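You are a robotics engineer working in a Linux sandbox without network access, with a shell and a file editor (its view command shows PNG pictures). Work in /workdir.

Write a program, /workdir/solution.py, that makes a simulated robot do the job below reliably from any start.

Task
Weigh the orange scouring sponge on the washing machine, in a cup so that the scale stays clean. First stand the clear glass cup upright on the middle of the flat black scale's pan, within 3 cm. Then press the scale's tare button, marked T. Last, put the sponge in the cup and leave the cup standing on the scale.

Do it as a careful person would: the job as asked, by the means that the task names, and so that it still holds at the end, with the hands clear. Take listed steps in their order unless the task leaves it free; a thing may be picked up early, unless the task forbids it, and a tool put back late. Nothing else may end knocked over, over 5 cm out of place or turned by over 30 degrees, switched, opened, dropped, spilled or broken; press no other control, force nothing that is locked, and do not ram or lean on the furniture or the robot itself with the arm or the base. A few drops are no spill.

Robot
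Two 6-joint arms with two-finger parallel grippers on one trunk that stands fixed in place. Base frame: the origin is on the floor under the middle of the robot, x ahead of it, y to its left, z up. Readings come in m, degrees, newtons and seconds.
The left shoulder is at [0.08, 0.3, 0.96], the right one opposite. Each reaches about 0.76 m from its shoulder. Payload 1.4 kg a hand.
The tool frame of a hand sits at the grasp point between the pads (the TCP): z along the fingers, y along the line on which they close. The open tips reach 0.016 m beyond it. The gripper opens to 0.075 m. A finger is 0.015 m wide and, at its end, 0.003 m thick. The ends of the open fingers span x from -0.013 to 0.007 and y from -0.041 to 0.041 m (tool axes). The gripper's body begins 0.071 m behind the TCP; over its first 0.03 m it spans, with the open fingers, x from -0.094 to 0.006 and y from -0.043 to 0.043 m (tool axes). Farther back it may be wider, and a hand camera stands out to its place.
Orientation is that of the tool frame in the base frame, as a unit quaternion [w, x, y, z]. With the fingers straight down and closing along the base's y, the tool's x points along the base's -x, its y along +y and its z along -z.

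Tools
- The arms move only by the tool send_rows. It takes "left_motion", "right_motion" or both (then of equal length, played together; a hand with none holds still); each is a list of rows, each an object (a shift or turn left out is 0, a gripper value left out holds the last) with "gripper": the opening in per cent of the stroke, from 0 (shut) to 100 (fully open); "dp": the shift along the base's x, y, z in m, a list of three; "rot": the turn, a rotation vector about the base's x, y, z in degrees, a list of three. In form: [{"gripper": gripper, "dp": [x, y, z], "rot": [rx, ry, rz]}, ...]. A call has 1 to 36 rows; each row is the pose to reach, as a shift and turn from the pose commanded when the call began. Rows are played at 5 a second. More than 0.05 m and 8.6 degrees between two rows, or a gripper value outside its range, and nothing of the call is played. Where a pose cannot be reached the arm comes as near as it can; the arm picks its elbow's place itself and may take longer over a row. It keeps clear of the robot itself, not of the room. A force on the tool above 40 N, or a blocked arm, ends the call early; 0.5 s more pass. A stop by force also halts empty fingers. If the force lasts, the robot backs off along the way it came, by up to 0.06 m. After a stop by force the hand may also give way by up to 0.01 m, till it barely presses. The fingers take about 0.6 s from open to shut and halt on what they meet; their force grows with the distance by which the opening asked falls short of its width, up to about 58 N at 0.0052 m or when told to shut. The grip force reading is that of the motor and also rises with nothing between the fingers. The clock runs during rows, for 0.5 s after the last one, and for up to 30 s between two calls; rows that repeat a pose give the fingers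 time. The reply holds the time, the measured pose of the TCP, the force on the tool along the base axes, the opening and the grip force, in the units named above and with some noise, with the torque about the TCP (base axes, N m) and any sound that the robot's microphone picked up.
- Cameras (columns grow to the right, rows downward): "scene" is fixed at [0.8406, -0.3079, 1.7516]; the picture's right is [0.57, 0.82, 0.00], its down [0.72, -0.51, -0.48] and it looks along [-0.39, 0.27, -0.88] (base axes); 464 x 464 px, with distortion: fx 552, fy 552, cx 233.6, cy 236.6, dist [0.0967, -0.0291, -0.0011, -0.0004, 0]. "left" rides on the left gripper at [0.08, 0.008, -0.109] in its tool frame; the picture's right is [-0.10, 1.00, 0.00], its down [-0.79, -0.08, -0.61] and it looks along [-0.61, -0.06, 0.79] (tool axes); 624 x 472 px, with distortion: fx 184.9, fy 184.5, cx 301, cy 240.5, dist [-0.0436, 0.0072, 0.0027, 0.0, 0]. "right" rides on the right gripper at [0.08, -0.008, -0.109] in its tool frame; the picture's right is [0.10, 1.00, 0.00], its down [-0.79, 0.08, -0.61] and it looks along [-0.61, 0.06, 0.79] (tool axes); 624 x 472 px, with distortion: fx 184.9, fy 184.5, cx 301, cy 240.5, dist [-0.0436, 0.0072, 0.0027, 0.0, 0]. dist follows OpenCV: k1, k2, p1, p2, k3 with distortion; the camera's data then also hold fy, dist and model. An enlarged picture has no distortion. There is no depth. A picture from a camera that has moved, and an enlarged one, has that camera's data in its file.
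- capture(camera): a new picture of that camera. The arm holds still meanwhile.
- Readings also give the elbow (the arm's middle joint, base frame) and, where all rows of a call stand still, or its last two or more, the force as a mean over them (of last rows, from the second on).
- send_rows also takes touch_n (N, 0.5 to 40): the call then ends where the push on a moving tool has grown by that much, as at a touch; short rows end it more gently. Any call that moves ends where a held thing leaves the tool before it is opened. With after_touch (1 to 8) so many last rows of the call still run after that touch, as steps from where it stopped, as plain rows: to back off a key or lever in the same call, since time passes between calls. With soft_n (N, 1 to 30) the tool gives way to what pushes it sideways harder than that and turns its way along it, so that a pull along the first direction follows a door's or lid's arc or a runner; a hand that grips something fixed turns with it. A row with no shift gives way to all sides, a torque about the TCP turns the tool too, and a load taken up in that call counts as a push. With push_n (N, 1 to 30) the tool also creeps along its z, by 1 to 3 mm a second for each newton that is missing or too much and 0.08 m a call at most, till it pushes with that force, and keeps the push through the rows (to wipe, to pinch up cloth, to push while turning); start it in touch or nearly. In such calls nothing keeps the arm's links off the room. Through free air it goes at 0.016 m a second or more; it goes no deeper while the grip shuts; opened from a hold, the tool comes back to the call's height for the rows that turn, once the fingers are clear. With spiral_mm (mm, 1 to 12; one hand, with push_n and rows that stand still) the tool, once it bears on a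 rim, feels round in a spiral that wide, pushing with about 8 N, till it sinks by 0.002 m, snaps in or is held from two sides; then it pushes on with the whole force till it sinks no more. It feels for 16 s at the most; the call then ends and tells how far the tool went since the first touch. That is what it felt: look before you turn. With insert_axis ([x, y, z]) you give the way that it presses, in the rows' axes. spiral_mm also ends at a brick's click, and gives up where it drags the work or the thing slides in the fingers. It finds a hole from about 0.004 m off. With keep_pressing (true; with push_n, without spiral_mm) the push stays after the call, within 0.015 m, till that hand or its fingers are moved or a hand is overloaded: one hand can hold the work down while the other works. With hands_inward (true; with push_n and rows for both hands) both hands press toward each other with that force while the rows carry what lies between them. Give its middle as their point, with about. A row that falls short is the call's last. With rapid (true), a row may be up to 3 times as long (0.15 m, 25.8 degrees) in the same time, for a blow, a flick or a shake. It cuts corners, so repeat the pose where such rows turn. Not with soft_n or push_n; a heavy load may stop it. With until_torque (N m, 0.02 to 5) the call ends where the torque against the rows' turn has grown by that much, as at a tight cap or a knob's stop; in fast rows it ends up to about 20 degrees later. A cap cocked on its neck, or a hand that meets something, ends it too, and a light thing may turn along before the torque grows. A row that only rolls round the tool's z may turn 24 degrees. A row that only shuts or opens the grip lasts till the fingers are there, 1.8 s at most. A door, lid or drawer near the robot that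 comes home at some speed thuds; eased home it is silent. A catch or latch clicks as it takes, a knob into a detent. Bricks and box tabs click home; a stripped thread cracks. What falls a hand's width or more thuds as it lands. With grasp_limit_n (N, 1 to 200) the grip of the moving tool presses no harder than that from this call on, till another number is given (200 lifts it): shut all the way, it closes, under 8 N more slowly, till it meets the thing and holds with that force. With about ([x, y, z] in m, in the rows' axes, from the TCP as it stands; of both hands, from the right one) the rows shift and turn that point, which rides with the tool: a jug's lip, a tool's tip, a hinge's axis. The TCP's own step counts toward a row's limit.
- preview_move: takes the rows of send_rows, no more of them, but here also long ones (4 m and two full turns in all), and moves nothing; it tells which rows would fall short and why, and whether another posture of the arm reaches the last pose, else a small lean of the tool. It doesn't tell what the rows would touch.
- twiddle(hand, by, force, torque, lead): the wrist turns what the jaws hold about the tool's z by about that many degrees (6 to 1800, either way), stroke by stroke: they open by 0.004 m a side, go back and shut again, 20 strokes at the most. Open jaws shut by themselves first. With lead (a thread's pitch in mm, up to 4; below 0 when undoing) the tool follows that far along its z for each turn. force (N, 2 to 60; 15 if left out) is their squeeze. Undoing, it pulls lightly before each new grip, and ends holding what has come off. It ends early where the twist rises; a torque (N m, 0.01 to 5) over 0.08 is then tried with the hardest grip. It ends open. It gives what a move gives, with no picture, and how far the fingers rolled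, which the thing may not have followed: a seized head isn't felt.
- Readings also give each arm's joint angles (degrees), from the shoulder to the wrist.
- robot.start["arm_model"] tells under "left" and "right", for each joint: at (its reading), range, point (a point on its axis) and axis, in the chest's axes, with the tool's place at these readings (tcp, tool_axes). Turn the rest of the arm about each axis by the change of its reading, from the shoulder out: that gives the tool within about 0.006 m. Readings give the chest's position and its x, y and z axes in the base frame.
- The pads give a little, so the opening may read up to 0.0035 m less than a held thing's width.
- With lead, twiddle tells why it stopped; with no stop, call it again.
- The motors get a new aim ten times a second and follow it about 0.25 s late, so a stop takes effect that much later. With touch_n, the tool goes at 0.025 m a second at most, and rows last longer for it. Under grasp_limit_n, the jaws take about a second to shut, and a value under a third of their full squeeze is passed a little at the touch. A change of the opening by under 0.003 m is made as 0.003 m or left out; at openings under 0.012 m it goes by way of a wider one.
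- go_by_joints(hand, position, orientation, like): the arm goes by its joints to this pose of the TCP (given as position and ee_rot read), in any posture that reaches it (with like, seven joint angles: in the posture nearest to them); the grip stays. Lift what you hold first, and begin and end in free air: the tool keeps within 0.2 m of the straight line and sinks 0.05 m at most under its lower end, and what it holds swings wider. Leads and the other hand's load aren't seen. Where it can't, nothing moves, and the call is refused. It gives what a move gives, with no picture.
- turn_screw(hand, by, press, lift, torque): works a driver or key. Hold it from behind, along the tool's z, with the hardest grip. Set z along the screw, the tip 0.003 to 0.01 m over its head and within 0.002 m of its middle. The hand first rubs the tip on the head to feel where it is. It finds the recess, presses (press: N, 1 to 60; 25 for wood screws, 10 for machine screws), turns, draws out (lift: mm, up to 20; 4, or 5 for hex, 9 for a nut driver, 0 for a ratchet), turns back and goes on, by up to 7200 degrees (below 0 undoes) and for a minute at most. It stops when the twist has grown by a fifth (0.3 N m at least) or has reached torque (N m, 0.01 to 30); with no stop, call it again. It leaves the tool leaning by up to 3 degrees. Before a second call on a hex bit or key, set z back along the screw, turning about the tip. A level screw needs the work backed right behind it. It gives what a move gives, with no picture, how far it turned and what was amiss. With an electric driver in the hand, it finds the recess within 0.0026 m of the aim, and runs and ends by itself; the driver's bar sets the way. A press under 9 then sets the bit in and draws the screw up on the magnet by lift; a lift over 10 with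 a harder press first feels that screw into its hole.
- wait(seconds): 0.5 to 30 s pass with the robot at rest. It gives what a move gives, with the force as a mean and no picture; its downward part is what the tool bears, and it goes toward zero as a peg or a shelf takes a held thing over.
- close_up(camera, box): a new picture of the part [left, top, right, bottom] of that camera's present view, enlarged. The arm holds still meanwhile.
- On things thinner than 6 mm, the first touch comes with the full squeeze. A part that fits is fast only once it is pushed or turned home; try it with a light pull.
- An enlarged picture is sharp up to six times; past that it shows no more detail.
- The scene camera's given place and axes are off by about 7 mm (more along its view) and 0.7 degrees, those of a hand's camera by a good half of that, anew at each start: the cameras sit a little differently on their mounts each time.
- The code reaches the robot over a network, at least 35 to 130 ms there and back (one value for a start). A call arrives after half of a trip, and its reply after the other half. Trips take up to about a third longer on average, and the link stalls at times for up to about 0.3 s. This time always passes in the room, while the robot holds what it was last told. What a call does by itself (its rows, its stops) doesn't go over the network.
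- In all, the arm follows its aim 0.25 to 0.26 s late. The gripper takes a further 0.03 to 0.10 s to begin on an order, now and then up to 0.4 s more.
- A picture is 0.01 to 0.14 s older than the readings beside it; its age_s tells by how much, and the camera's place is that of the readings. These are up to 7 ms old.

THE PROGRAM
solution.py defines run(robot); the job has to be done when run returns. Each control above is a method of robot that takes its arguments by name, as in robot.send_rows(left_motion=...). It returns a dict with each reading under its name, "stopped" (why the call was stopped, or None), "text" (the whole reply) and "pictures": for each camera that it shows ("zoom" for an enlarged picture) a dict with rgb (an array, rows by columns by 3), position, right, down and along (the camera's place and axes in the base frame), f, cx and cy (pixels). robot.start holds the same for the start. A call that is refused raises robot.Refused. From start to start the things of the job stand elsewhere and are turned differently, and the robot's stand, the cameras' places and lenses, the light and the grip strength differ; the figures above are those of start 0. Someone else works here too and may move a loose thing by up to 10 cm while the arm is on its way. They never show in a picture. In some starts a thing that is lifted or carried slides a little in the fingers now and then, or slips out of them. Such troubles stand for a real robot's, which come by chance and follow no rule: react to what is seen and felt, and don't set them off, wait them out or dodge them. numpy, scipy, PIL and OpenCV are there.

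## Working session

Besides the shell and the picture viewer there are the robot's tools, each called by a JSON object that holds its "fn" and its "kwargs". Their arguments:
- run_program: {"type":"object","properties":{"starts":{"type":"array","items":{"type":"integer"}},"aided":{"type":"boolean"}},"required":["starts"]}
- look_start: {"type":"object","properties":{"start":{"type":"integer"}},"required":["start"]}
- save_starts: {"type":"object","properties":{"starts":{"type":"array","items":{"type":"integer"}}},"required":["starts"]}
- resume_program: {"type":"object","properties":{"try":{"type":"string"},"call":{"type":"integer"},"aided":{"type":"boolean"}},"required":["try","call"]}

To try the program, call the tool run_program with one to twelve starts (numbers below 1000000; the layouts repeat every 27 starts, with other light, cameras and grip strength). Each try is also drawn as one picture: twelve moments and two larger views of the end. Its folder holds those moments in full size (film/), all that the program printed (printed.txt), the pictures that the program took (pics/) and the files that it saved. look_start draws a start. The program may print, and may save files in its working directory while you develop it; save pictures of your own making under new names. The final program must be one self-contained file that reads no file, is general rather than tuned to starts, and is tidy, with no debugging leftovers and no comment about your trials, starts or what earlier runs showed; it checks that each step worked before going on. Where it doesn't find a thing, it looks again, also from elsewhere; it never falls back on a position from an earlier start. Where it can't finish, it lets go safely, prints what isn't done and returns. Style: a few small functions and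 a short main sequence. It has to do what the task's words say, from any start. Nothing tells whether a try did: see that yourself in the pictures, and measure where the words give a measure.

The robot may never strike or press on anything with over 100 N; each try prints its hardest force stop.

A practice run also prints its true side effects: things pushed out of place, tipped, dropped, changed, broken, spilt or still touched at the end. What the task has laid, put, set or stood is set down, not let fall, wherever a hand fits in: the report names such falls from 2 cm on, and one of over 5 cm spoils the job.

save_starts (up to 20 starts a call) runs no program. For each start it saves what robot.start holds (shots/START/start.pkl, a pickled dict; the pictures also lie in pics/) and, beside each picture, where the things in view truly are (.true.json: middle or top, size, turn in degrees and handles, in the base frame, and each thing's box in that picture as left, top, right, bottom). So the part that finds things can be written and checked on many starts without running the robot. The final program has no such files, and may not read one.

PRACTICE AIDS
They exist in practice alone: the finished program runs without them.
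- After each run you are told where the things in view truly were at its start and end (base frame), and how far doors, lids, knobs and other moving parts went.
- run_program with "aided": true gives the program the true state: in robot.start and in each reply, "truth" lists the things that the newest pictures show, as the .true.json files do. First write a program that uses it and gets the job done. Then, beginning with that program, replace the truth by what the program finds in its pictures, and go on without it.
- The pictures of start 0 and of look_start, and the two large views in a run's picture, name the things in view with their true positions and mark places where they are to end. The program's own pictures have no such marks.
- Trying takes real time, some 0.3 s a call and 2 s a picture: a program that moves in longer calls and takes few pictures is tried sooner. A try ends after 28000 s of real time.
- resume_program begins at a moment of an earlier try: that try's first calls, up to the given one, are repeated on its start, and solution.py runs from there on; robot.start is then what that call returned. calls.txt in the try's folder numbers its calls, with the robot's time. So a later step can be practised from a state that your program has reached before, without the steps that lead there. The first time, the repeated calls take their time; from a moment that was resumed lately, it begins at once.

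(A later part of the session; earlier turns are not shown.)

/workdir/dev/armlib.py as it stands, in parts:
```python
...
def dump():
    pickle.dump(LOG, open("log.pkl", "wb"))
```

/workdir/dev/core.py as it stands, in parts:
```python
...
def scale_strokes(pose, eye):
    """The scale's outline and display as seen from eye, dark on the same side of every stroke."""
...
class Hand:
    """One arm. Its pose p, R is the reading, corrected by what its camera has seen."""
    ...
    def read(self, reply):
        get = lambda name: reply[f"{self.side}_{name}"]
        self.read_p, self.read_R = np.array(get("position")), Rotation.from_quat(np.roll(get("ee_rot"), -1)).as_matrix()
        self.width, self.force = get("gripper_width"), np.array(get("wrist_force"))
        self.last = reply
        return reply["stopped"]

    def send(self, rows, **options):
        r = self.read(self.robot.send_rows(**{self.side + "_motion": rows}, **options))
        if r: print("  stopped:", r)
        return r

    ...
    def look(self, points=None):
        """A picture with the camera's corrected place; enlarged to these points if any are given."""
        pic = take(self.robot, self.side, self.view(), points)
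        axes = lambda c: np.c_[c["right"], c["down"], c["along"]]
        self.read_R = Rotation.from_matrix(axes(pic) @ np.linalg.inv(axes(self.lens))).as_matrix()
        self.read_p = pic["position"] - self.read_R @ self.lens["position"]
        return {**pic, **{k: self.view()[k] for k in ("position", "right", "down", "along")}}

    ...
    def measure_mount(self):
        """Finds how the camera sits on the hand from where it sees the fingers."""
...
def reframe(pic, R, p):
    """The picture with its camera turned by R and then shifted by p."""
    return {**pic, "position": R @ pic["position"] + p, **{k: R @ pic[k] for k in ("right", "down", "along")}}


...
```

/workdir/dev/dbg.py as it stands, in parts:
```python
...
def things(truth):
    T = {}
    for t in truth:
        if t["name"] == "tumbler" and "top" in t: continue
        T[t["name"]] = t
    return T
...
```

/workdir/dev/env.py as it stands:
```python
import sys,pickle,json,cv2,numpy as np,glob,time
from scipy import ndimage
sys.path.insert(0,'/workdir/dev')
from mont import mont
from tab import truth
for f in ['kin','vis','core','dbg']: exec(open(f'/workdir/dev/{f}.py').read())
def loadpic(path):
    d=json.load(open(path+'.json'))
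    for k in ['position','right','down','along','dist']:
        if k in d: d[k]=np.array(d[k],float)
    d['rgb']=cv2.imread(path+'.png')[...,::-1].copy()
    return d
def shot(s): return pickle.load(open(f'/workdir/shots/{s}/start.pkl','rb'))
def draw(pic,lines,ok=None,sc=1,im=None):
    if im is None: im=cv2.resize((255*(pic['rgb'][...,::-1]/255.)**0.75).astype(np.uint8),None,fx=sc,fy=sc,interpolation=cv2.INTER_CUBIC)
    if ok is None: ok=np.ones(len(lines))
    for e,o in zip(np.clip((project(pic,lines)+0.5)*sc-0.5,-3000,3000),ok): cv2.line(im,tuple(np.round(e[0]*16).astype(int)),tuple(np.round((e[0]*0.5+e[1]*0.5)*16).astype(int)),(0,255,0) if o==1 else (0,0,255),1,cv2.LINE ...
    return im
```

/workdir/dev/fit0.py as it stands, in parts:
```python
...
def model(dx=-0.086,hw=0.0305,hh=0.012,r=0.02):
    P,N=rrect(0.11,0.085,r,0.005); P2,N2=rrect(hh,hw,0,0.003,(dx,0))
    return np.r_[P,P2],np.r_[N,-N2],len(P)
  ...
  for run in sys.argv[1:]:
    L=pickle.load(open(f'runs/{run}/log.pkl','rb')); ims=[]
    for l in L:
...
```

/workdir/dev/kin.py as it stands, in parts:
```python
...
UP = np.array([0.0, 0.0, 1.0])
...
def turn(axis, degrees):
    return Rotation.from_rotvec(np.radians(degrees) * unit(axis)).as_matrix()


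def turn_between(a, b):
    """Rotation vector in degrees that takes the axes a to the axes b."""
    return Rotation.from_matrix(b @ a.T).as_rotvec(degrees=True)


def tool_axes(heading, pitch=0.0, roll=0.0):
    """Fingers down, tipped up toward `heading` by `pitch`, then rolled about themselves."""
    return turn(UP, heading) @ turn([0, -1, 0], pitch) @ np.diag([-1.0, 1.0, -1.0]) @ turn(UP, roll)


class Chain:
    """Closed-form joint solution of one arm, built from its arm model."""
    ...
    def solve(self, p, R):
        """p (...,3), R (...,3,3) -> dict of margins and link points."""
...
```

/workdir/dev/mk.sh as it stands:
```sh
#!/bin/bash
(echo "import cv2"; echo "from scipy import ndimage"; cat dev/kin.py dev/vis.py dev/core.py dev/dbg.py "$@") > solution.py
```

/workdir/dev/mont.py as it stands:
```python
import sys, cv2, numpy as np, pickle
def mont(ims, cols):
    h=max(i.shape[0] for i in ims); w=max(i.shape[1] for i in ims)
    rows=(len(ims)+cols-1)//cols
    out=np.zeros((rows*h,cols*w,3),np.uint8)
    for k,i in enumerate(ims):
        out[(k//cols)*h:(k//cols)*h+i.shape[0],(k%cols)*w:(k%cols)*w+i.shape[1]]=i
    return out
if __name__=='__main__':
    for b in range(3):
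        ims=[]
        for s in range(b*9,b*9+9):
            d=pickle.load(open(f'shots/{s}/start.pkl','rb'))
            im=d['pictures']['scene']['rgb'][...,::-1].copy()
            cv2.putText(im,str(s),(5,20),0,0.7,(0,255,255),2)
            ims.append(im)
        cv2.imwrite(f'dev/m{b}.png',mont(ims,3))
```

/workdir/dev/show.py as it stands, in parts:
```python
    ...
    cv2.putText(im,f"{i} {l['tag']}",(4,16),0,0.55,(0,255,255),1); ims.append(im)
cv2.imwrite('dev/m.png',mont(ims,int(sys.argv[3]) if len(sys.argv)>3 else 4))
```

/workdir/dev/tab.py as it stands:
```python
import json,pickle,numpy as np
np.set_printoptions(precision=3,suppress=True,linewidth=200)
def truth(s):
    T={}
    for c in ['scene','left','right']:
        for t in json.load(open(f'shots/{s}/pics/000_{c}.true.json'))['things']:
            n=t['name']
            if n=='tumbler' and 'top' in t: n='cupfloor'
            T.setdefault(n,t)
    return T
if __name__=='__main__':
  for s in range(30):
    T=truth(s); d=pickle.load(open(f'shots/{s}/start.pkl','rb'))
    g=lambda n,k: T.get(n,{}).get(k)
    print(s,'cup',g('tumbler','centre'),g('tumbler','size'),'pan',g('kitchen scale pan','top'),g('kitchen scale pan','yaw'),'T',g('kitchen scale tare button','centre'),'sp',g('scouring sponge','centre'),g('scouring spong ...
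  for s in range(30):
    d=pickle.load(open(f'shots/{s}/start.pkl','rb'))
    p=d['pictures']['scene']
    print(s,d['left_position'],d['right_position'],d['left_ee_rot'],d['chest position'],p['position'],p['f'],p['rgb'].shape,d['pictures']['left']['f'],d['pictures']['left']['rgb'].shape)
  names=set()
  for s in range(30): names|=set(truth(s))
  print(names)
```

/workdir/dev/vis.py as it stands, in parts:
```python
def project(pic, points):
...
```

{"fn": "run_program", "kwargs": {"starts": [18,0,17], "aided": true}}

```text
start 18: the program ran to its end; ended at 102 s after 102 calls; force stops 0; side effects: none; picture: runs/010_start18/film.png
truly, at the start (base frame, m): tumbler middle [0.793, -0.047, 0.896], turned -177.0 degrees; kitchen scale pan top [0.6, -0.147, 0.868], turned -135.0 degrees; kitchen scale tare button middle [0.487, -0.112, 0.869], slid to -0.0 (shut 0.0, open 0.002); scouring sponge middle [0.5, -0.255, 0.884]; tumbler top [0.793, -0.047, 0.862], turned -177.0 degrees; washing machine start button middle [0.288, -0.211, 0.776], slid to -0.0 (shut 0.0, open 0.004); hand soap bottle middle [0.461, -0.359, 0.922], turned -135.0 degrees; soap basket middle [0.5, -0.257, 0.88], turned -123.0 degrees; hand soap pump middle [0.448, -0.372, 1.025], slid to -0.0 (shut 0.0, open 0.013); washing powder box middle [0.527, -0.416, 0.956], turned -135.0 degrees; kitchen scale middle [0.587, -0.134, 0.859], turned -135.0 degrees; washing machine programme dial middle [0.463, -0.031, 0.768], turned to 0.0 degrees (shut 0.0, open 300.0); rag box middle [0.693, -0.46, 0.951], turned -135.0 degrees; detergent drawer middle [0.644, 0.068, 0.767], slid to -0.0 (shut 0.0, open 0.13)
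truly, at the end (base frame, m): tumbler middle [0.82, -0.024, 0.896], turned 169.0 degrees; kitchen scale pan top [0.599, -0.147, 0.868], turned -135.0 degrees; kitchen scale tare button middle [0.487, -0.113, 0.869], slid to -0.0 (shut 0.0, open 0.002); scouring sponge middle [0.5, -0.255, 0.884]; tumbler top [0.82, -0.024, 0.862], turned 169.0 degrees; kitchen scale middle [0.586, -0.135, 0.859], turned -135.0 degrees; detergent drawer middle [0.644, 0.068, 0.767], slid to -0.0 (shut 0.0, open 0.13); soap basket middle [0.5, -0.257, 0.88], turned -123.0 degrees; washing machine programme dial middle [0.463, -0.031, 0.768], turned to 0.0 degrees (shut 0.0, open 300.0); hand soap bottle middle [0.461, -0.359, 0.922], turned -135.0 degrees; washing powder box middle [0.527, -0.416, 0.956], turned -135.0 degrees; hand soap pump middle [0.448, -0.372, 1.025], slid to -0.0 (shut 0.0, open 0.013); rag box middle [0.693, -0.46, 0.951], turned -135.0 degrees; washing machine start button middle [0.288, -0.211, 0.776], slid to -0.0 (shut 0.0, open 0.004)
truly, parts that move: kitchen scale tare button slides from 0 (shut) to 2 (open) mm: -0 at the start, -0 to -0 on the way, -0 at the end; washing machine start button slides from 0 (shut) to 4 (open) mm: -0 at the start, -0 to -0 on the way, -0 at the end; hand soap pump slides from 0 (shut) to 13 (open) mm: -0 at the start, -0 to -0 on the way, -0 at the end; washing machine programme dial turns from 0 (shut) to 300 (open) degrees: 0 at the start, 0 to 0 on the way, 0 at the end; detergent drawer slides from 0 (shut) to 130 (open) mm: -0 at the start, -0 to -0 on the way, -0 at the end
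mount [ 5.1  6.5 -0.4] 0.96
locate [ 0.8 -2.9 -8.2] [-0.6  3.3  1.4] 127.0 162 True
locate [ 0.2 -0.   0.3] [-0.  0.  0.] 126.0 162 True
r 0.775 pitch 79 g [ 0.7703 -0.0548  0.9495] force 3
!! IK {'slack': -0.015, 'flex': 63.488, 'swing': 2.033, 'roll': 0.847}
locate [-5.   1.  -3.2] [-0.8 -0.4 -0.2] 75.0 77 True
locate [0. 0. 0.] [0. 0. 0.] 0.0 162 False
locate [ 6.6 -0.8  0.8] [ 0.8 -1.4  0.5] 16.0 16 False
pre p 741,-64,943 w 75 g 0.1 F [-2. -1.  1.] cup 793,-47,896 0
at p 770,-55,950 w 75 g 0.0 F [2. 1. 2.] cup 795,-43,896 0
shut p 770,-54,946 w 0 g 45.7 F [-0. -0. -1.] cup 815,-31,896 0
drag p 712,-75,908 w 0 g 46.2 F [ 6.  1. -0.] cup 815,-31,896 0
open p 712,-75,908 w 75 g 0.1 F [-2. -1. -1.] cup 815,-31,896 0
r 0.801 pitch 79 g [ 0.7924 -0.0391  0.9495] force 3
locate [0. 0. 0.] [0. 0. 0.] 0.0 162 False
pre p 767,-49,955 w 75 g 0.0 F [-8. -3. -0.] cup 815,-31,896 0
!! IK {'slack': -0.021, 'flex': 22.876, 'swing': 1.442, 'roll': 0.658}
!! IK {'slack': -0.021, 'flex': 22.876, 'swing': 1.442, 'roll': 0.658}
at p 773,-46,953 w 75 g 0.1 F [-3. -1.  1.] cup 815,-31,896 0
shut p 773,-45,957 w 0 g 0.0 F [-1. -0.  2.] cup 815,-29,896 0
drag p 715,-66,900 w 0 g 0.0 F [ 0. -1. -1.] cup 816,-29,896 0
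open p 715,-65,901 w 74 g 0.1 F [ 3.  2. -2.] cup 816,-29,896 0
r 0.803 pitch 79 g [ 0.7934 -0.0371  0.9495] force 3
locate [0. 0. 0.] [0. 0. 0.] 0.0 162 False
pre p 765,-47,954 w 74 g 0.1 F [ 2. -0.  1.] cup 816,-29,896 0
!! IK {'slack': -0.023, 'flex': 22.851, 'swing': 1.442, 'roll': 0.652}
!! IK {'slack': -0.023, 'flex': 22.851, 'swing': 1.442, 'roll': 0.652}
at p 772,-45,951 w 74 g 0.1 F [-3. -1.  1.] cup 816,-29,896 0
shut p 772,-45,956 w 0 g 24.5 F [-2. -1.  1.] cup 820,-24,896 0
drag p 714,-65,900 w 0 g 24.8 F [ 5.  2. -1.] cup 820,-24,896 0
open p 713,-66,900 w 75 g 0.0 F [ 2.  1. -2.] cup 820,-24,896 0
r 0.808 pitch 79 g [ 0.7974 -0.0322  0.9495] force 3
locate [0. 0. 0.] [0. 0. 0.] 0.0 162 False
pre p 769,-43,952 w 75 g 0.1 F [-9. -4.  1.] cup 820,-24,896 0
!! IK {'slack': -0.028, 'flex': 22.767, 'swing': 1.443, 'roll': 0.638}
!! IK {'slack': -0.028, 'flex': 22.767, 'swing': 1.443, 'roll': 0.638}
at p 770,-41,951 w 75 g 0.1 F [-1. -1.  2.] cup 820,-24,896 0
shut p 770,-42,948 w 0 g 15.8 F [-1. -0.  0.] cup 820,-24,896 0
drag p 713,-61,911 w 0 g 15.8 F [ 8.  3. -0.] cup 820,-24,896 0
open p 712,-62,910 w 75 g 0.1 F [ 8.  3. -0.] cup 820,-24,896 0
end r 0.8084103227940622

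start 0: the program ran to its end; ended at 88 s after 102 calls; force stops 0; side effects: none; picture: runs/010_start0/film.png
truly, at the start (base frame, m): tumbler middle [0.768, -0.049, 0.896], turned -52.0 degrees; kitchen scale pan top [0.6, -0.147, 0.868], turned -135.0 degrees; kitchen scale tare button middle [0.487, -0.112, 0.869], slid to -0.0 (shut 0.0, open 0.002); scouring sponge middle [0.5, -0.255, 0.884]; tumbler top [0.768, -0.049, 0.862], turned -52.0 degrees; hand soap bottle middle [0.461, -0.359, 0.922], turned -135.0 degrees; soap basket middle [0.5, -0.257, 0.88], turned -123.0 degrees; hand soap pump middle [0.448, -0.372, 1.025], slid to -0.0 (shut 0.0, open 0.013); washing powder box middle [0.527, -0.416, 0.956], turned -135.0 degrees; kitchen scale middle [0.587, -0.134, 0.859], turned -135.0 degrees; washing machine programme dial middle [0.463, -0.031, 0.768], turned to 0.0 degrees (shut 0.0, open 300.0); rag box middle [0.693, -0.46, 0.951], turned -135.0 degrees; detergent drawer middle [0.644, 0.068, 0.767], slid to -0.0 (shut 0.0, open 0.13)
truly, at the end (base frame, m): tumbler middle [0.779, -0.053, 0.896], turned -59.0 degrees; kitchen scale pan top [0.6, -0.147, 0.868], turned -135.0 degrees; kitchen scale tare button middle [0.487, -0.112, 0.869], slid to -0.0 (shut 0.0, open 0.002); scouring sponge middle [0.5, -0.255, 0.884]; tumbler top [0.779, -0.053, 0.862], turned -59.0 degrees; kitchen scale middle [0.587, -0.134, 0.859], turned -135.0 degrees; detergent drawer middle [0.644, 0.068, 0.767], slid to -0.0 (shut 0.0, open 0.13); soap basket middle [0.5, -0.257, 0.88], turned -123.0 degrees; washing machine programme dial middle [0.463, -0.031, 0.768], turned to 0.0 degrees (shut 0.0, open 300.0); hand soap bottle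 middle [0.461, -0.359, 0.922], turned -135.0 degrees; washing powder box middle [0.527, -0.416, 0.956], turned -135.0 degrees; rag box middle [0.693, -0.46, 0.951], turned -135.0 degrees; hand soap pump middle [0.448, -0.372, 1.025], slid to -0.0 (shut 0.0, open 0.013)
truly, parts that move: kitchen scale tare button slides from 0 (shut) to 2 (open) mm: -0 at the start, -0 to -0 on the way, -0 at the end; hand soap pump slides from 0 (shut) to 13 (open) mm: -0 at the start, -0 to -0 on the way, -0 at the end; washing machine programme dial turns from 0 (shut) to 300 (open) degrees: 0 at the start, 0 to 0 on the way, 0 at the end; detergent drawer slides from 0 (shut) to 130 (open) mm: -0 at the start, -0 to -0 on the way, -0 at the end
mount [ 3.5  2.  -1.7] 0.97
locate [ 4.   2.1 -1.7] [-2.2  0.1  0.5] 147.0 162 True
locate [0.1 0.2 0. ] [-0.1  0.   0. ] 147.0 162 True
r 0.751 pitch 69 g [ 0.7454 -0.057   0.9252] force 6
locate [-3.4 -0.5  2.5] [ 0.9 -0.6 -0.8] 46.0 46 True
locate [ 2.8 -0.4 -0.1] [ 0.6 -0.1 -0.3] 23.0 23 False
locate [ 0.3 -3.   1.9] [ 0.9 -0.5 -0.3] 32.0 32 True
pre p 716,-65,918 w 75 g 0.1 F [3. 2. 2.] cup 768,-49,896 0
at p 745,-57,927 w 75 g 0.2 F [-4. -1.  1.] cup 770,-50,896 0
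shut p 745,-57,927 w 74 g 6.3 F [3. 0. 2.] cup 770,-50,896 0
  stopped: stopped in row 18 (right hand): the held thing left the tool; the commanded pose is now the measured one
drag p 687,-76,909 w 54 g 0.1 F [-7. -3. -1.] cup 735,-63,896 0
open p 687,-77,909 w 75 g 0.1 F [-3. -2. -0.] cup 735,-63,896 0
r 0.715 pitch 60 g [ 0.7124 -0.0709  0.925 ] force 6
locate [-0.2 -0.5  0.1] [-0.6  0.3  0.3] 47.0 47 True
pre p 685,-80,927 w 75 g 0.0 F [ 0.  1. -2.] cup 735,-63,896 0
at p 713,-71,925 w 75 g 0.1 F [-8. -1. -0.] cup 738,-63,896 0
shut p 713,-71,925 w 73 g 4.4 F [-3. -1.  1.] cup 739,-64,896 0
  stopped: stopped in row 4 (right hand): the held thing left the tool; the commanded pose is now the measured one
drag p 699,-76,905 w 44 g 0.4 F [-11.  -3.  -1.] cup 748,-62,896 0
open p 699,-76,905 w 75 g 0.0 F [5. 2. 1.] cup 748,-61,896 0
r 0.728 pitch 60 g [ 0.7253 -0.0689  0.925 ] force 6
locate [ 2.3  1.7 -0.4] [-0.   0.1  0.2] 44.0 44 True
pre p 696,-79,923 w 75 g 0.0 F [ 0.  0. -2.] cup 748,-61,896 0
at p 724,-70,912 w 75 g 0.0 F [ 5.  2. -2.] cup 756,-60,896 0
shut p 724,-69,921 w 69 g 6.4 F [-4. -1. -0.] cup 757,-59,896 0
  stopped: stopped in row 4 (right hand): the held thing left the tool; the commanded pose is now the measured one
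drag p 710,-74,907 w 41 g 0.0 F [10.  4. -0.] cup 761,-58,896 0
open p 710,-72,912 w 75 g 0.1 F [ 1. -0.  1.] cup 764,-57,896 0
r 0.745 pitch 66 g [ 0.7413 -0.0648  0.925 ] force 6
locate [ 0.1 -0.8  0.3] [-0.1  0.2  0. ] 36.0 37 True
pre p 713,-74,920 w 75 g 0.1 F [8. 2. 1.] cup 764,-57,896 0
at p 741,-65,921 w 75 g 0.0 F [4. 0. 0.] cup 772,-55,896 0
shut p 741,-64,921 w 69 g 8.2 F [-7. -2. -1.] cup 773,-55,896 0
  stopped: stopped in row 4 (right hand): the held thing left the tool; the commanded pose is now the measured one
drag p 727,-69,906 w 40 g 0.2 F [2. 0. 1.] cup 778,-53,896 0
open p 727,-69,905 w 75 g 0.0 F [ 2.  1. -0.] cup 779,-53,896 0
end r 0.744631197305082

start 17: the program ran to its end; ended at 85 s after 102 calls; force stops 0; side effects: none; picture: runs/010_start17/film.png
truly, at the start (base frame, m): tumbler middle [0.759, 0.02, 0.896], turned -12.0 degrees; kitchen scale pan top [0.6, -0.147, 0.868], turned -135.0 degrees; kitchen scale tare button middle [0.487, -0.112, 0.869], slid to -0.0 (shut 0.0, open 0.002); scouring sponge middle [0.5, -0.255, 0.884]; tumbler top [0.759, 0.02, 0.862], turned -12.0 degrees; hand soap bottle middle [0.461, -0.359, 0.922], turned -135.0 degrees; soap basket middle [0.5, -0.257, 0.88], turned -123.0 degrees; hand soap pump middle [0.448, -0.372, 1.025], slid to -0.0 (shut 0.0, open 0.013); washing powder box middle [0.527, -0.416, 0.956], turned -135.0 degrees; kitchen scale middle [0.587, -0.134, 0.859], turned -135.0 degrees; washing machine programme dial middle [0.463, -0.031, 0.768], turned to 0.0 degrees (shut 0.0, open 300.0); rag box middle [0.693, -0.46, 0.951], turned -135.0 degrees; detergent drawer middle [0.644, 0.068, 0.767], slid to -0.0 (shut 0.0, open 0.13)
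truly, at the end (base frame, m): tumbler middle [0.745, 0.018, 0.896], turned -14.0 degrees; kitchen scale pan top [0.6, -0.147, 0.868], turned -135.0 degrees; kitchen scale tare button middle [0.487, -0.113, 0.869], slid to -0.0 (shut 0.0, open 0.002); scouring sponge middle [0.5, -0.255, 0.884]; tumbler top [0.745, 0.018, 0.862], turned -14.0 degrees; kitchen scale middle [0.587, -0.134, 0.859], turned -135.0 degrees; detergent drawer middle [0.644, 0.068, 0.767], slid to -0.0 (shut 0.0, open 0.13); washing machine programme dial middle [0.463, -0.031, 0.768], turned to 0.0 degrees (shut 0.0, open 300.0); soap basket middle [0.5, -0.257, 0.88], turned -123.0 degrees; hand soap bottle middle [0.461, -0.359, 0.922], turned -135.0 degrees; washing powder box middle [0.527, -0.416, 0.956], turned -135.0 degrees; hand soap pump middle [0.448, -0.372, 1.025], slid to -0.0 (shut 0.0, open 0.013); rag box middle [0.693, -0.46, 0.951], turned -135.0 degrees
truly, parts that move: kitchen scale tare button slides from 0 (shut) to 2 (open) mm: -0 at the start, -0 to -0 on the way, -0 at the end; hand soap pump slides from 0 (shut) to 13 (open) mm: -0 at the start, -0 to -0 on the way, -0 at the end; washing machine programme dial turns from 0 (shut) to 300 (open) degrees: 0 at the start, 0 to 0 on the way, 0 at the end; detergent drawer slides from 0 (shut) to 130 (open) mm: -0 at the start, -0 to -0 on the way, -0 at the end
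mount [-6.1  1.9 -0.7] 1.0
locate [ 2.   2.3 -0.4] [-0.7 -1.1  2.7] 138.0 162 True
locate [0. 0. 0.] [-0. -0.  0.] 137.0 162 True
r 0.769 pitch 74 g [0.7372 0.01   0.9375] force 2
locate [ 4.1 -4.3  2. ] [ 0.2 -0.5 -0.4] 20.0 20 False
locate [0. 0. 0.] [0. 0. 0.] 0.0 162 False
locate [0. 0. 0.] [0. 0. 0.] 0.0 162 False
pre p 710,-1,938 w 75 g 0.0 F [5. 3. 3.] cup 759,20,896 0
at p 738,10,939 w 75 g 0.1 F [-5. -2.  2.] cup 763,23,896 0
shut p 738,10,939 w 75 g 5.6 F [-4. -1.  1.] cup 763,23,896 0
  stopped: stopped in row 9 (right hand): the held thing left the tool; the commanded pose is now the measured one
drag p 710,-3,919 w 47 g 0.1 F [11.  5.  1.] cup 758,22,896 0
open p 709,-3,918 w 75 g 0.0 F [-2.  0.  0.] cup 759,23,896 0
r 0.77 pitch 75 g [0.7372 0.0129 0.9399] force 2
locate [0. 0. 0.] [0. 0. 0.] 0.0 162 False
pre p 711,0,942 w 75 g 0.1 F [7. 3. 2.] cup 759,23,896 0
at p 738,14,945 w 75 g 0.1 F [-5. -3.  1.] cup 766,26,896 0
shut p 739,14,945 w 75 g 5.4 F [7. 3. 3.] cup 767,26,896 0
  stopped: stopped in row 12 (right hand): the held thing left the tool; the commanded pose is now the measured one
drag p 701,-2,921 w 64 g 0.0 F [-16.  -7.  -1.] cup 747,18,896 0
open p 701,-3,920 w 75 g 0.0 F [ 0. -1. -0.] cup 748,19,896 0
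r 0.758 pitch 70 g [0.7262 0.0089 0.9277] force 2
locate [1.9 1.1 3.7] [-0.2 -0.1  0.1] 26.0 26 False
pre p 700,-3,930 w 75 g 0.1 F [9. 4. 2.] cup 748,19,896 0
at p 726,9,927 w 75 g 0.4 F [-10.  -4.   1.] cup 750,19,896 0
shut p 726,9,927 w 74 g 4.3 F [2. 0. 1.] cup 750,19,896 0
  stopped: stopped in row 9 (right hand): the held thing left the tool; the commanded pose is now the measured one
drag p 700,-4,916 w 50 g 0.0 F [7. 4. 0.] cup 748,19,896 0
open p 700,-4,916 w 75 g 0.0 F [ 1. -1. -0.] cup 748,20,896 0
r 0.759 pitch 70 g [0.7262 0.0099 0.9277] force 2
locate [2.3 1.4 3.6] [-0.3 -0.1  0.2] 27.0 27 False
pre p 699,-3,928 w 75 g 0.1 F [7. 3. 1.] cup 748,20,896 0
at p 726,10,929 w 75 g 0.1 F [-6. -3.  0.] cup 753,21,896 0
shut p 727,11,929 w 73 g 6.1 F [2. 1. 1.] cup 754,21,896 0
  stopped: stopped in row 10 (right hand): the held thing left the tool; the commanded pose is now the measured one
drag p 696,-5,912 w 45 g 0.1 F [-12.  -4.  -1.] cup 744,18,896 0
open p 696,-5,913 w 75 g 0.1 F [ 1.  1. -0.] cup 745,18,896 0
end r 0.7587357972311574
```

```bash
cd /workdir
cat > dev/e7.py <<'E'
def run(robot):
    h = Hand(robot, "right"); data = []
    cp, cR = np.array([round(h.p[0], 2) * 0 + h.p[0], h.p[1], h.p[2]]), h.R.copy()
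    def to(p, R, step=0.03, hold=0):
        nonlocal cp, cR
        dp, rot = p - cp, turn_between(cR, R)
        n = int(np.ceil(max(np.linalg.norm(dp) / step, np.linalg.norm(rot) / 6, 1)))
        s = h.send([dict(dp=(dp * i / n).tolist(), rot=(rot * i / n).tolist()) for i in [*range(1, n + 1)] + [n] * hold])
        cp, cR = np.array(p), R
        data.append(dict(cp=cp, cR=cR, p=h.p, R=h.R, q=h.last["right_joint angles"], F=h.force, s=s, hold=hold))
    to(np.array([0.28, -0.3, 1.0]), tool_axes(0, 15))
    print(h.last["text"])
    for r, pitch, z in [(0.48, 35, 1.02), (0.62, 60, 1.02), (0.70, 72, 1.0)]:
        A = turn(UP, 22); R = tool_axes(22, pitch); c = np.r_[h.chain.base[:2], z] + r * A[:, 0]
        to(c, R)
        for ax in range(3):
            for k in [1, 2, 3, 2, 1, 0, -1, -2, -3, -2, -1, 0]:
                to(c + A[:, ax] * 0.008 * k, R)
            to(c, R)
        for ax in range(3):
            for k in [1, 2, 1, 0, -1, -2, -1, 0]:
                to(c, R @ turn(np.eye(3)[ax], 2.5 * k))
    pickle.dump(dict(data=data, model=robot.start["arm_model"]["right"]), open("log.pkl", "wb"))
E
bash dev/mk.sh dev/e7.py
```

```text
(no output)
```

{"fn": "run_program", "kwargs": {"starts": [18,5], "aided": true}}

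```text
start 18: the program ran to its end; ended at 152 s after 193 calls; force stops 0; side effects: none; picture: runs/011_start18/film.png
truly, at the start (base frame, m): tumbler middle [0.793, -0.047, 0.896], turned -177.0 degrees; kitchen scale pan top [0.6, -0.147, 0.868], turned -135.0 degrees; kitchen scale tare button middle [0.487, -0.112, 0.869], slid to -0.0 (shut 0.0, open 0.002); scouring sponge middle [0.5, -0.255, 0.884]; tumbler top [0.793, -0.047, 0.862], turned -177.0 degrees; washing machine start button middle [0.288, -0.211, 0.776], slid to -0.0 (shut 0.0, open 0.004); hand soap bottle middle [0.461, -0.359, 0.922], turned -135.0 degrees; soap basket middle [0.5, -0.257, 0.88], turned -123.0 degrees; hand soap pump middle [0.448, -0.372, 1.025], slid to -0.0 (shut 0.0, open 0.013); washing powder box middle [0.527, -0.416, 0.956], turned -135.0 degrees; kitchen scale middle [0.587, -0.134, 0.859], turned -135.0 degrees; washing machine programme dial middle [0.463, -0.031, 0.768], turned to 0.0 degrees (shut 0.0, open 300.0); rag box middle [0.693, -0.46, 0.951], turned -135.0 degrees; detergent drawer middle [0.644, 0.068, 0.767], slid to -0.0 (shut 0.0, open 0.13)
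truly, at the end (base frame, m): tumbler middle [0.793, -0.047, 0.896], turned -177.0 degrees; kitchen scale pan top [0.6, -0.147, 0.868], turned -135.0 degrees; kitchen scale tare button middle [0.487, -0.112, 0.869], slid to -0.0 (shut 0.0, open 0.002); scouring sponge middle [0.5, -0.255, 0.884]; tumbler top [0.793, -0.047, 0.862], turned -177.0 degrees; kitchen scale middle [0.587, -0.134, 0.859], turned -135.0 degrees; detergent drawer middle [0.644, 0.068, 0.767], slid to -0.0 (shut 0.0, open 0.13); soap basket middle [0.5, -0.257, 0.88], turned -123.0 degrees; washing machine programme dial middle [0.463, -0.031, 0.768], turned to 0.0 degrees (shut 0.0, open 300.0); hand soap bottle middle [0.461, -0.359, 0.922], turned -135.0 degrees; hand soap pump middle [0.448, -0.372, 1.025], slid to -0.0 (shut 0.0, open 0.013); washing powder box middle [0.527, -0.416, 0.956], turned -135.0 degrees; rag box middle [0.693, -0.46, 0.951], turned -135.0 degrees
truly, parts that move: kitchen scale tare button slides from 0 (shut) to 2 (open) mm: -0 at the start, -0 to -0 on the way, -0 at the end; washing machine start button slides from 0 (shut) to 4 (open) mm: -0 at the start, -0 to -0 on the way, -0 at the end; hand soap pump slides from 0 (shut) to 13 (open) mm: -0 at the start, -0 to -0 on the way, -0 at the end; washing machine programme dial turns from 0 (shut) to 300 (open) degrees: 0 at the start, 0 to 0 on the way, 0 at the end; detergent drawer slides from 0 (shut) to 130 (open) mm: -0 at the start, -0 to -0 on the way, -0 at the end
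clock: 1.4
left_position: [0.3054, 0.2977, 0.8838]
left_ee_rot: [-0.001, 0.005, 1.0, -0.003]
left_wrist_force: [0.4, -0.5, 0.2]
left_wrist_torque: [-0.01, 0.04, -0.04]
left_gripper_width: 0.075
left_grasp_force: 0.0
left_joint angles: [0.3, 8.0, 0.0, 118.4, 53.7, 89.6, -0.2]
left_elbow: [0.1168, 0.3002, 1.221]
right_position: [0.2799, -0.2997, 0.9975]
right_ee_rot: [0.125, -0.001, 0.992, 0.002]
right_wrist_force: [0.2, -0.7, -2.1]
right_wrist_torque: [-0.01, -0.1, 0.02]
right_gripper_width: 0.075
right_grasp_force: 0.2
right_joint angles: [-0.1, -14.9, 0.0, 112.8, 67.7, 89.7, -0.2]
right_elbow: [0.012, -0.2999, 1.215]
right joints allow a turn about the tool's z of: [130.0, -130.0]
chest position: [0.0002, -0.0001, 0.96]
chest axes: [[1.0, 0.0, 0.0], [0.0, 1.0, 0.0], [0.0, 0.0, 1.0]]

start 5: the program ran to its end; ended at 169 s after 193 calls; force stops 0; side effects: none; picture: runs/011_start5/film.png
truly, at the start (base frame, m): tumbler middle [0.686, 0.04, 0.896], turned 69.0 degrees; kitchen scale pan top [0.6, -0.147, 0.868], turned -135.0 degrees; kitchen scale tare button middle [0.487, -0.112, 0.869], slid to -0.0 (shut 0.0, open 0.002); scouring sponge middle [0.5, -0.255, 0.884]; tumbler top [0.686, 0.04, 0.862], turned 69.0 degrees; washing machine start button middle [0.288, -0.211, 0.776], slid to -0.0 (shut 0.0, open 0.004); hand soap bottle middle [0.461, -0.359, 0.922], turned -135.0 degrees; soap basket middle [0.5, -0.257, 0.88], turned -123.0 degrees; hand soap pump middle [0.448, -0.372, 1.025], slid to -0.0 (shut 0.0, open 0.013); washing powder box middle [0.527, -0.416, 0.956], turned -135.0 degrees; kitchen scale middle [0.587, -0.134, 0.859], turned -135.0 degrees; washing machine programme dial middle [0.463, -0.031, 0.768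], turned to 0.0 degrees (shut 0.0, open 300.0); rag box middle [0.693, -0.46, 0.951], turned -135.0 degrees; detergent drawer middle [0.644, 0.068, 0.767], slid to -0.0 (shut 0.0, open 0.13)
truly, at the end (base frame, m): tumbler middle [0.686, 0.04, 0.896], turned 69.0 degrees; kitchen scale pan top [0.6, -0.147, 0.868], turned -135.0 degrees; kitchen scale tare button middle [0.487, -0.112, 0.869], slid to -0.0 (shut 0.0, open 0.002); scouring sponge middle [0.5, -0.255, 0.884]; tumbler top [0.686, 0.04, 0.862], turned 69.0 degrees; kitchen scale middle [0.587, -0.134, 0.859], turned -135.0 degrees; detergent drawer middle [0.644, 0.068, 0.767], slid to -0.0 (shut 0.0, open 0.13); soap basket middle [0.5, -0.257, 0.88], turned -123.0 degrees; washing machine programme dial middle [0.463, -0.031, 0.768], turned to 0.0 degrees (shut 0.0, open 300.0); hand soap bottle middle [0.461, -0.359, 0.922], turned -135.0 degrees; washing powder box middle [0.527, -0.416, 0.956], turned -135.0 degrees; rag box middle [0.693, -0.46, 0.951], turned -135.0 degrees
truly, parts that move: kitchen scale tare button slides from 0 (shut) to 2 (open) mm: -0 at the start, -0 to -0 on the way, -0 at the end; washing machine start button slides from 0 (shut) to 4 (open) mm: -0 at the start, -0 to -0 on the way, -0 at the end; hand soap pump slides from 0 (shut) to 13 (open) mm: -0 at the start, -0 to -0 on the way, -0 at the end; washing machine programme dial turns from 0 (shut) to 300 (open) degrees: 0 at the start, 0 to 0 on the way, 0 at the end; detergent drawer slides from 0 (shut) to 130 (open) mm: -0 at the start, -0 to -0 on the way, -0 at the end
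clock: 1.4
left_position: [0.3066, 0.3005, 0.8847]
left_ee_rot: [0.004, 0.004, 1.0, 0.004]
left_wrist_force: [-0.3, -0.2, 0.7]
left_wrist_torque: [0.03, 0.01, -0.01]
left_gripper_width: 0.075
left_grasp_force: 0.1
left_joint angles: [0.3, 7.8, 0.0, 118.4, 53.5, 90.4, -0.2]
left_elbow: [0.116, 0.2999, 1.2218]
right_position: [0.2809, -0.3004, 0.9997]
right_ee_rot: [0.127, -0.001, 0.992, 0.001]
right_wrist_force: [-1.1, 0.5, -3.1]
right_wrist_torque: [0.04, -0.06, 0.06]
right_gripper_width: 0.075
right_grasp_force: 0.1
right_joint angles: [-0.2, -14.8, 0.0, 112.2, 68.0, 89.8, -0.3]
right_elbow: [0.0121, -0.2999, 1.2152]
right joints allow a turn about the tool's z of: [130.0, -130.0]
chest position: [-0.0, 0.0001, 0.96]
chest axes: [[1.0, 0.0, 0.0], [0.0, 1.0, 0.0], [0.0, 0.0, 1.0]]
```

```bash
cd /workdir && cat > dev/bl.py <<'E'
exec(open('dev/env.py').read())
import matplotlib; matplotlib.use('Agg'); import matplotlib.pyplot as plt
def joints(ch,p,R):
    o=ch.solve(p,R); w=o['wrist']-ch.base
    el=np.degrees(np.arccos(np.clip((ch.upper**2+ch.fore**2-o['d']**2)/(2*ch.upper*ch.fore),-1,1)))
    return np.array([np.degrees(np.arctan2(w[1],w[0])),o['lift'],180-el,o['flex'],o['swing'],o['roll']])
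fig,ax=plt.subplots(6,2,figsize=(16,12))
for c,run in enumerate(sys.argv[1:]):
    L=pickle.load(open(f'runs/{run}/log.pkl','rb')); ch=Chain(L['model'],np.array([0,0,.96]))
    qc=np.array([joints(ch,d['cp'],d['cR']) for d in L['data']]); qm=np.array([joints(ch,d['p'],d['R']) for d in L['data']])
    qr=np.array([d['q'] for d in L['data']])[:,[0,1,3,4,5,6]]
    print(run,'model-read',(qm-qr)[[5,70,140]].round(1).tolist())
    for j in range(6):
        ax[j,c].plot(qm[:,j]-qc[:,j],'.-'); ax[j,c].plot(np.r_[0,np.clip(np.diff(qc[:,j]),-1,1)]*0.3,'r',lw=.5); ax[j,c].grid(); ax[j,c].set_ylim(-2,2)
plt.tight_layout(); plt.savefig('dev/m.png',dpi=90)
E
python3 dev/bl.py 011_start18 011_start5
```

```text
Traceback (most recent call last):
  File "/workdir/dev/bl.py", line 2, in <module>
    import matplotlib; matplotlib.use('Agg'); import matplotlib.pyplot as plt
    ^^^^^^^^^^^^^^^^^
ModuleNotFoundError: No module named 'matplotlib'
```

```bash
cd /workdir && cat > dev/bl.py <<'E'
exec(open('dev/env.py').read())
def joints(ch,p,R):
    o=ch.solve(p,R); w=o['wrist']-ch.base
    el=np.degrees(np.arccos(np.clip((ch.upper**2+ch.fore**2-o['d']**2)/(2*ch.upper*ch.fore),-1,1)))
    return np.array([np.degrees(np.arctan2(w[1],w[0])),o['lift'],180-el,o['flex'],o['swing'],o['roll']])
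im=np.full((1200,1600,3),255,np.uint8)
def plot(j,c,y,col):
    pts=np.c_[c*800+10+np.arange(len(y))*4,j*200+100-np.clip(y,-2,2)*50].astype(np.int32)
    cv2.polylines(im,[pts],False,col,1,cv2.LINE_AA)
for c,run in enumerate(sys.argv[1:]):
    L=pickle.load(open(f'runs/{run}/log.pkl','rb')); ch=Chain(L['model'],np.array([0,0,.96]))
    qc=np.array([joints(ch,d['cp'],d['cR']) for d in L['data']]); qm=np.array([joints(ch,d['p'],d['R']) for d in L['data']])
    qr=np.array([d['q'] for d in L['data']])[:,[0,1,3,4,5,6]]
    print(run,'model-read',(qm-qr)[[5,70,140]].round(1).tolist())
    for j in range(6):
        for v in (-1,0,1): plot(j,c,np.full(len(qc),v),(200,200,200))
        plot(j,c,np.r_[0,np.clip(np.diff(qc[:,j]),-1,1)]*0.3,(0,0,255)); plot(j,c,qm[:,j]-qc[:,j],(0,0,0))
cv2.imwrite('dev/m.png',im)
E
python3 dev/bl.py 011_start18 011_start5
```

```text
011_start18 model-read [[0.0, -0.1, -13.7, 13.7, -90.1, -0.2], [0.0, -0.0, -13.8, 13.8, -89.4, -0.2], [0.0, 0.0, -13.8, 13.8, -90.3, 0.4]]
011_start5 model-read [[-0.0, -0.1, -13.7, 13.7, -90.2, -0.3], [-0.0, 0.0, -13.7, 13.8, -90.0, -0.2], [0.0, 0.1, -13.8, 13.8, -89.7, 0.1]]
```

View /workdir/dev/m.png

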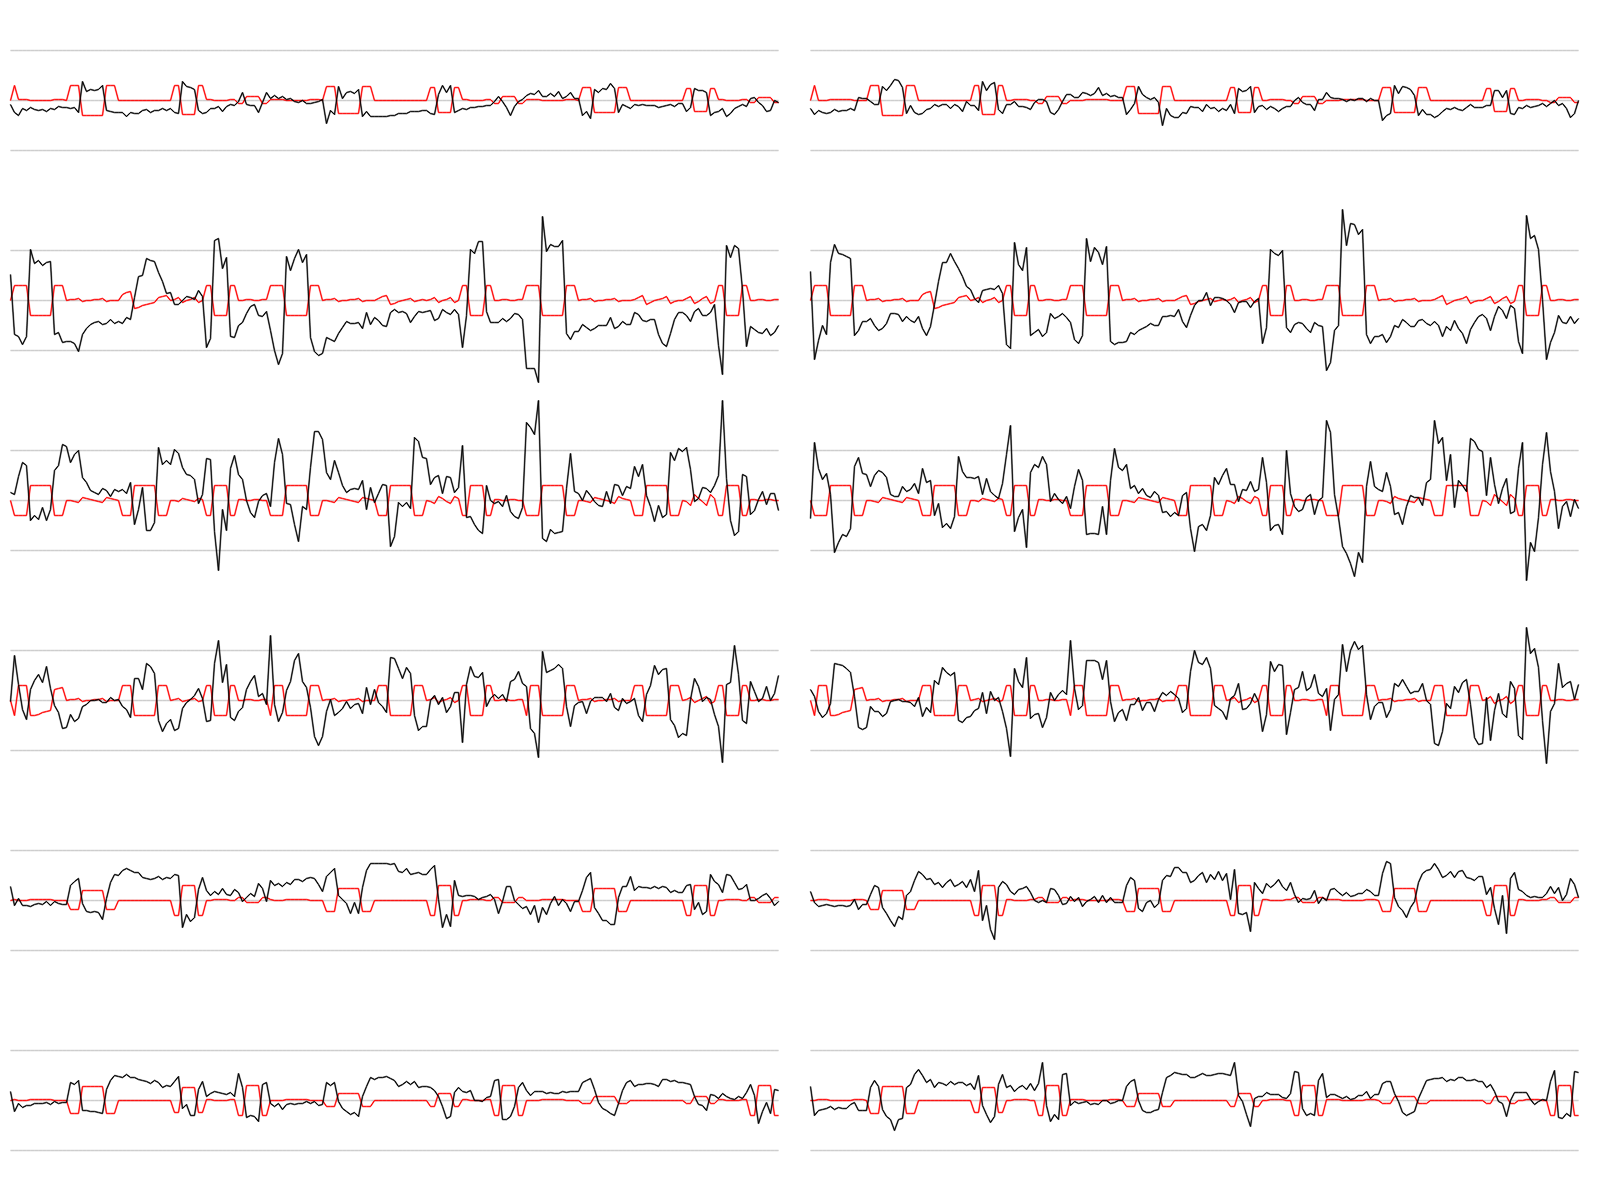

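```bash
cd /workdir
cat > dev/geo.py <<'E'
UP = np.array([0.0, 0.0, 1.0])


def unit(v):
    v = np.asarray(v, float)
    return v / np.linalg.norm(v, axis=-1, keepdims=True)


def turn(axis, degrees):
    return Rotation.from_rotvec(np.radians(degrees) * unit(axis)).as_matrix()


def turn_between(a, b):
    """Rotation vector in degrees that takes the axes a to the axes b."""
    return Rotation.from_matrix(b @ a.T).as_rotvec(degrees=True)


def tool_axes(heading, pitch):
    """Fingers down, then tipped up toward `heading` by `pitch`."""
    return turn(UP, heading) @ turn([0, 1, 0], 180 - pitch)


class Chain:
    """Closed-form kinematics of one arm, built from its arm model."""

    def __init__(self, model, chest):
        point, axis = np.array(model["point"]) + chest, np.array(model["axis"])
        tcp, axes = np.array(model["tcp"]) + chest, np.array(model["tool_axes"]).T
        along = np.linalg.lstsq(np.c_[axis[5], -axis[6]], point[6] - point[5], rcond=None)[0][0]
        wrist = point[5] + along * axis[5]
        self.base = np.r_[point[0][:2], point[1][2]]
        self.ahead, *self.links = np.linalg.norm(np.diff([self.base, *point[[1, 3, 4]], wrist], axis=0), axis=1)
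        self.wrist = axes.T @ (wrist - tcp)
        joints = [0, 1, 3, 4, 5, 6]
        self.low, self.high = np.array(model["range"])[joints].T + self.angles(tcp, axes) - np.array(model["at"])[joints]
        self.low[2] = 0.0

    def angles(self, p, R):
        """Joint angles for a pose; the elbow's is 0 where it is out of reach."""
        upper, fore, link = self.links
        w = p + R @ self.wrist - self.base
        heading = np.arctan2(w[1], w[0])
        slope, swing, roll = Rotation.from_matrix(turn(UP, -np.degrees(heading)) @ R).as_euler("YXZ")
        slope %= 2 * np.pi
        out, up = np.hypot(*w[:2]) - self.ahead - link * np.sin(slope), w[2] - link * np.cos(slope)
        elbow = np.arccos(np.clip((out ** 2 + up ** 2 - upper ** 2 - fore ** 2) / (2 * upper * fore), -1, 1))
        lift = np.arctan2(out, up) - np.arctan2(fore * np.sin(elbow), upper + fore * np.cos(elbow))
        return np.degrees([heading, lift, elbow, slope - lift - elbow, -swing, roll])

    def pose(self, q):
        slopes = np.radians(np.cumsum(q[1:4]))
        R = turn(UP, q[0]) @ Rotation.from_euler("YXZ", [sum(q[1:4]), -q[4], q[5]], degrees=True).as_matrix()
        w = turn(UP, q[0]) @ [self.ahead + self.links @ np.sin(slopes), 0, self.links @ np.cos(slopes)]
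        return self.base + w - R @ self.wrist, R

    def margin(self, p, R):
        """Degrees left to the nearest joint limit or to a straight elbow."""
        q = self.angles(p, R)
        return min(*(q - self.low), *(self.high - q))
E
cat > dev/e8.py <<'E'
LAG = np.array([0.27, 1.0, 0.8, 0.65, 0.45, 0.35])
class Hand2(Hand):
    def __init__(self, robot, side):
        super().__init__(robot, side)
        self.aim = (self.read_p, self.read_R); self.bias = np.zeros(6)
    def play(self, qs, width=None, **options):
        p0, R0 = self.aim; rows = []
        for q in qs:
            self.aim = self.chain.pose(np.clip(q, self.chain.low + 2, self.chain.high - 2))
            rows.append(dict(dp=(self.aim[0] - p0).tolist(), rot=turn_between(R0, self.aim[1]).tolist()))
            if width is not None: rows[-1]["gripper"] = 100 * min(1, width / 0.075)
        s = self.send(rows, **options)
        if s: self.aim = (self.read_p, self.read_R)
        return s
    def move(self, p, R=None, width=None, step=0.02, **options):
        R = self.R if R is None else R
        p0, R0 = self.read_p, self.read_R
        p1, R1 = p - self.shift, self.tilt.T @ R
        rot = turn_between(R0, R1)
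        n = int(np.clip(np.ceil(max(np.linalg.norm(p1 - p0) / step, np.linalg.norm(rot) / 4)), 1, 32))
        q = np.array([self.chain.angles(p0 + t * (p1 - p0), Rotation.from_rotvec(t * rot, degrees=True).as_matrix() @ R0) for t in np.linspace(0, 1, n + 1)])
        lead = LAG * np.tanh(np.diff(q, axis=0) * min(n, 4) / 0.25)
        s = self.play(np.r_[[q[0] + 0.8 * lead[0]], q[1:] + lead, [q[-1] + lead[-1], q[-1]]] + self.bias, width, **options)
        self.miss = q[-1] - self.chain.angles(self.read_p, self.read_R)
        return s
def run(robot):
    T = things(robot.start["truth"]); sc = T["kitchen scale"]; scale = (np.r_[sc["centre"][:2], 0.868], turn(UP, sc["yaw"] + 90))
    h = Hand2(robot, "left" if sc["centre"][1] > 0 else "right")
    h.move(np.array([0.28, h.p[1], 1.0]), tool_axes(0, 15))
    hd = np.degrees(np.arctan2(*(scale[0] - h.chain.base)[1::-1])); out = turn(UP, hd)[:, 0]; left = turn(UP, hd)[:, 1]
    h.move(scale[0] - 0.07 * out + [0, 0, 0.17], tool_axes(hd, 25)); h.measure_mount()
    rng = np.random.default_rng(1); data = []
    while len(data) < 24:
        pitch = rng.uniform(5, 62); p = scale[0] + out * rng.uniform(-0.13, 0.08) + left * rng.uniform(-0.04, 0.06) + [0, 0, rng.uniform(0.11, 0.17)]
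        R = tool_axes(hd + rng.uniform(-25, 25), pitch)
        if h.chain.margin(p, R) < 8: continue
        uv = project(reframe(h.lens, R, p), scale_strokes(scale, p)[:, 0])
        if np.mean((uv > 0).all(1) & (uv < h.lens["rgb"].shape[1::-1]).all(1)) < 0.7: continue
        errs = []; q0 = h.chain.angles(h.read_p, h.read_R)
        for i in range(3):
            h.move(p, R); errs.append((h.p - p) * 1000); errs.append(h.miss)
            if i == 0: first = dict(pic=h.look(), p=h.read_p, R=h.read_R, dq=h.chain.angles(h.read_p, h.read_R) - q0)
        data.append(dict(errs=errs, **first))
    pickle.dump(dict(data=data, model=robot.start["arm_model"][h.side], scale=scale, mount=h.mount), open("log.pkl", "wb"))
    print("rms err", [np.sqrt(np.mean([d["errs"][i] ** 2 for d in data], 0)).round(2) for i in range(6)])
E
(echo "import cv2, numpy as np"; echo "from scipy import ndimage"; echo "from scipy.spatial.transform import Rotation"; cat dev/geo.py dev/vis.py dev/core.py dev/dbg.py dev/e8.py) > solution.py
python3 - <<'E'
exec(open('/workdir/solution.py').read())
d=pickle.load(open('/workdir/shots/0/start.pkl','rb'))
ch=Chain(d['arm_model']['right'],np.array(d['chest position'])); print(ch.low,ch.high)
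p=np.array([.55,-.1,.95]);R=tool_axes(-20,40)@turn(UP,30); q=ch.angles(p,R); print(q,ch.pose(q)[0]-p,abs(ch.pose(q)[1]-R).max(),ch.margin(p,R), tool_axes(0,30))
E
```

```text
[-148.0015  -87.9914    0.      -74.2435  -87.1454 -118.0026] [172.9985 118.0086 161.2467 101.7565  88.8546 117.9974]
[ 26.6841  34.4228  58.2412  57.4095 -27.8839  69.0923] [ 0. -0.  0.] 2.220446049250313e-16 44.3469352987127 [[-0.866  0.     0.5  ]
 [ 0.     1.     0.   ]
 [-0.5    0.    -0.866]]
```

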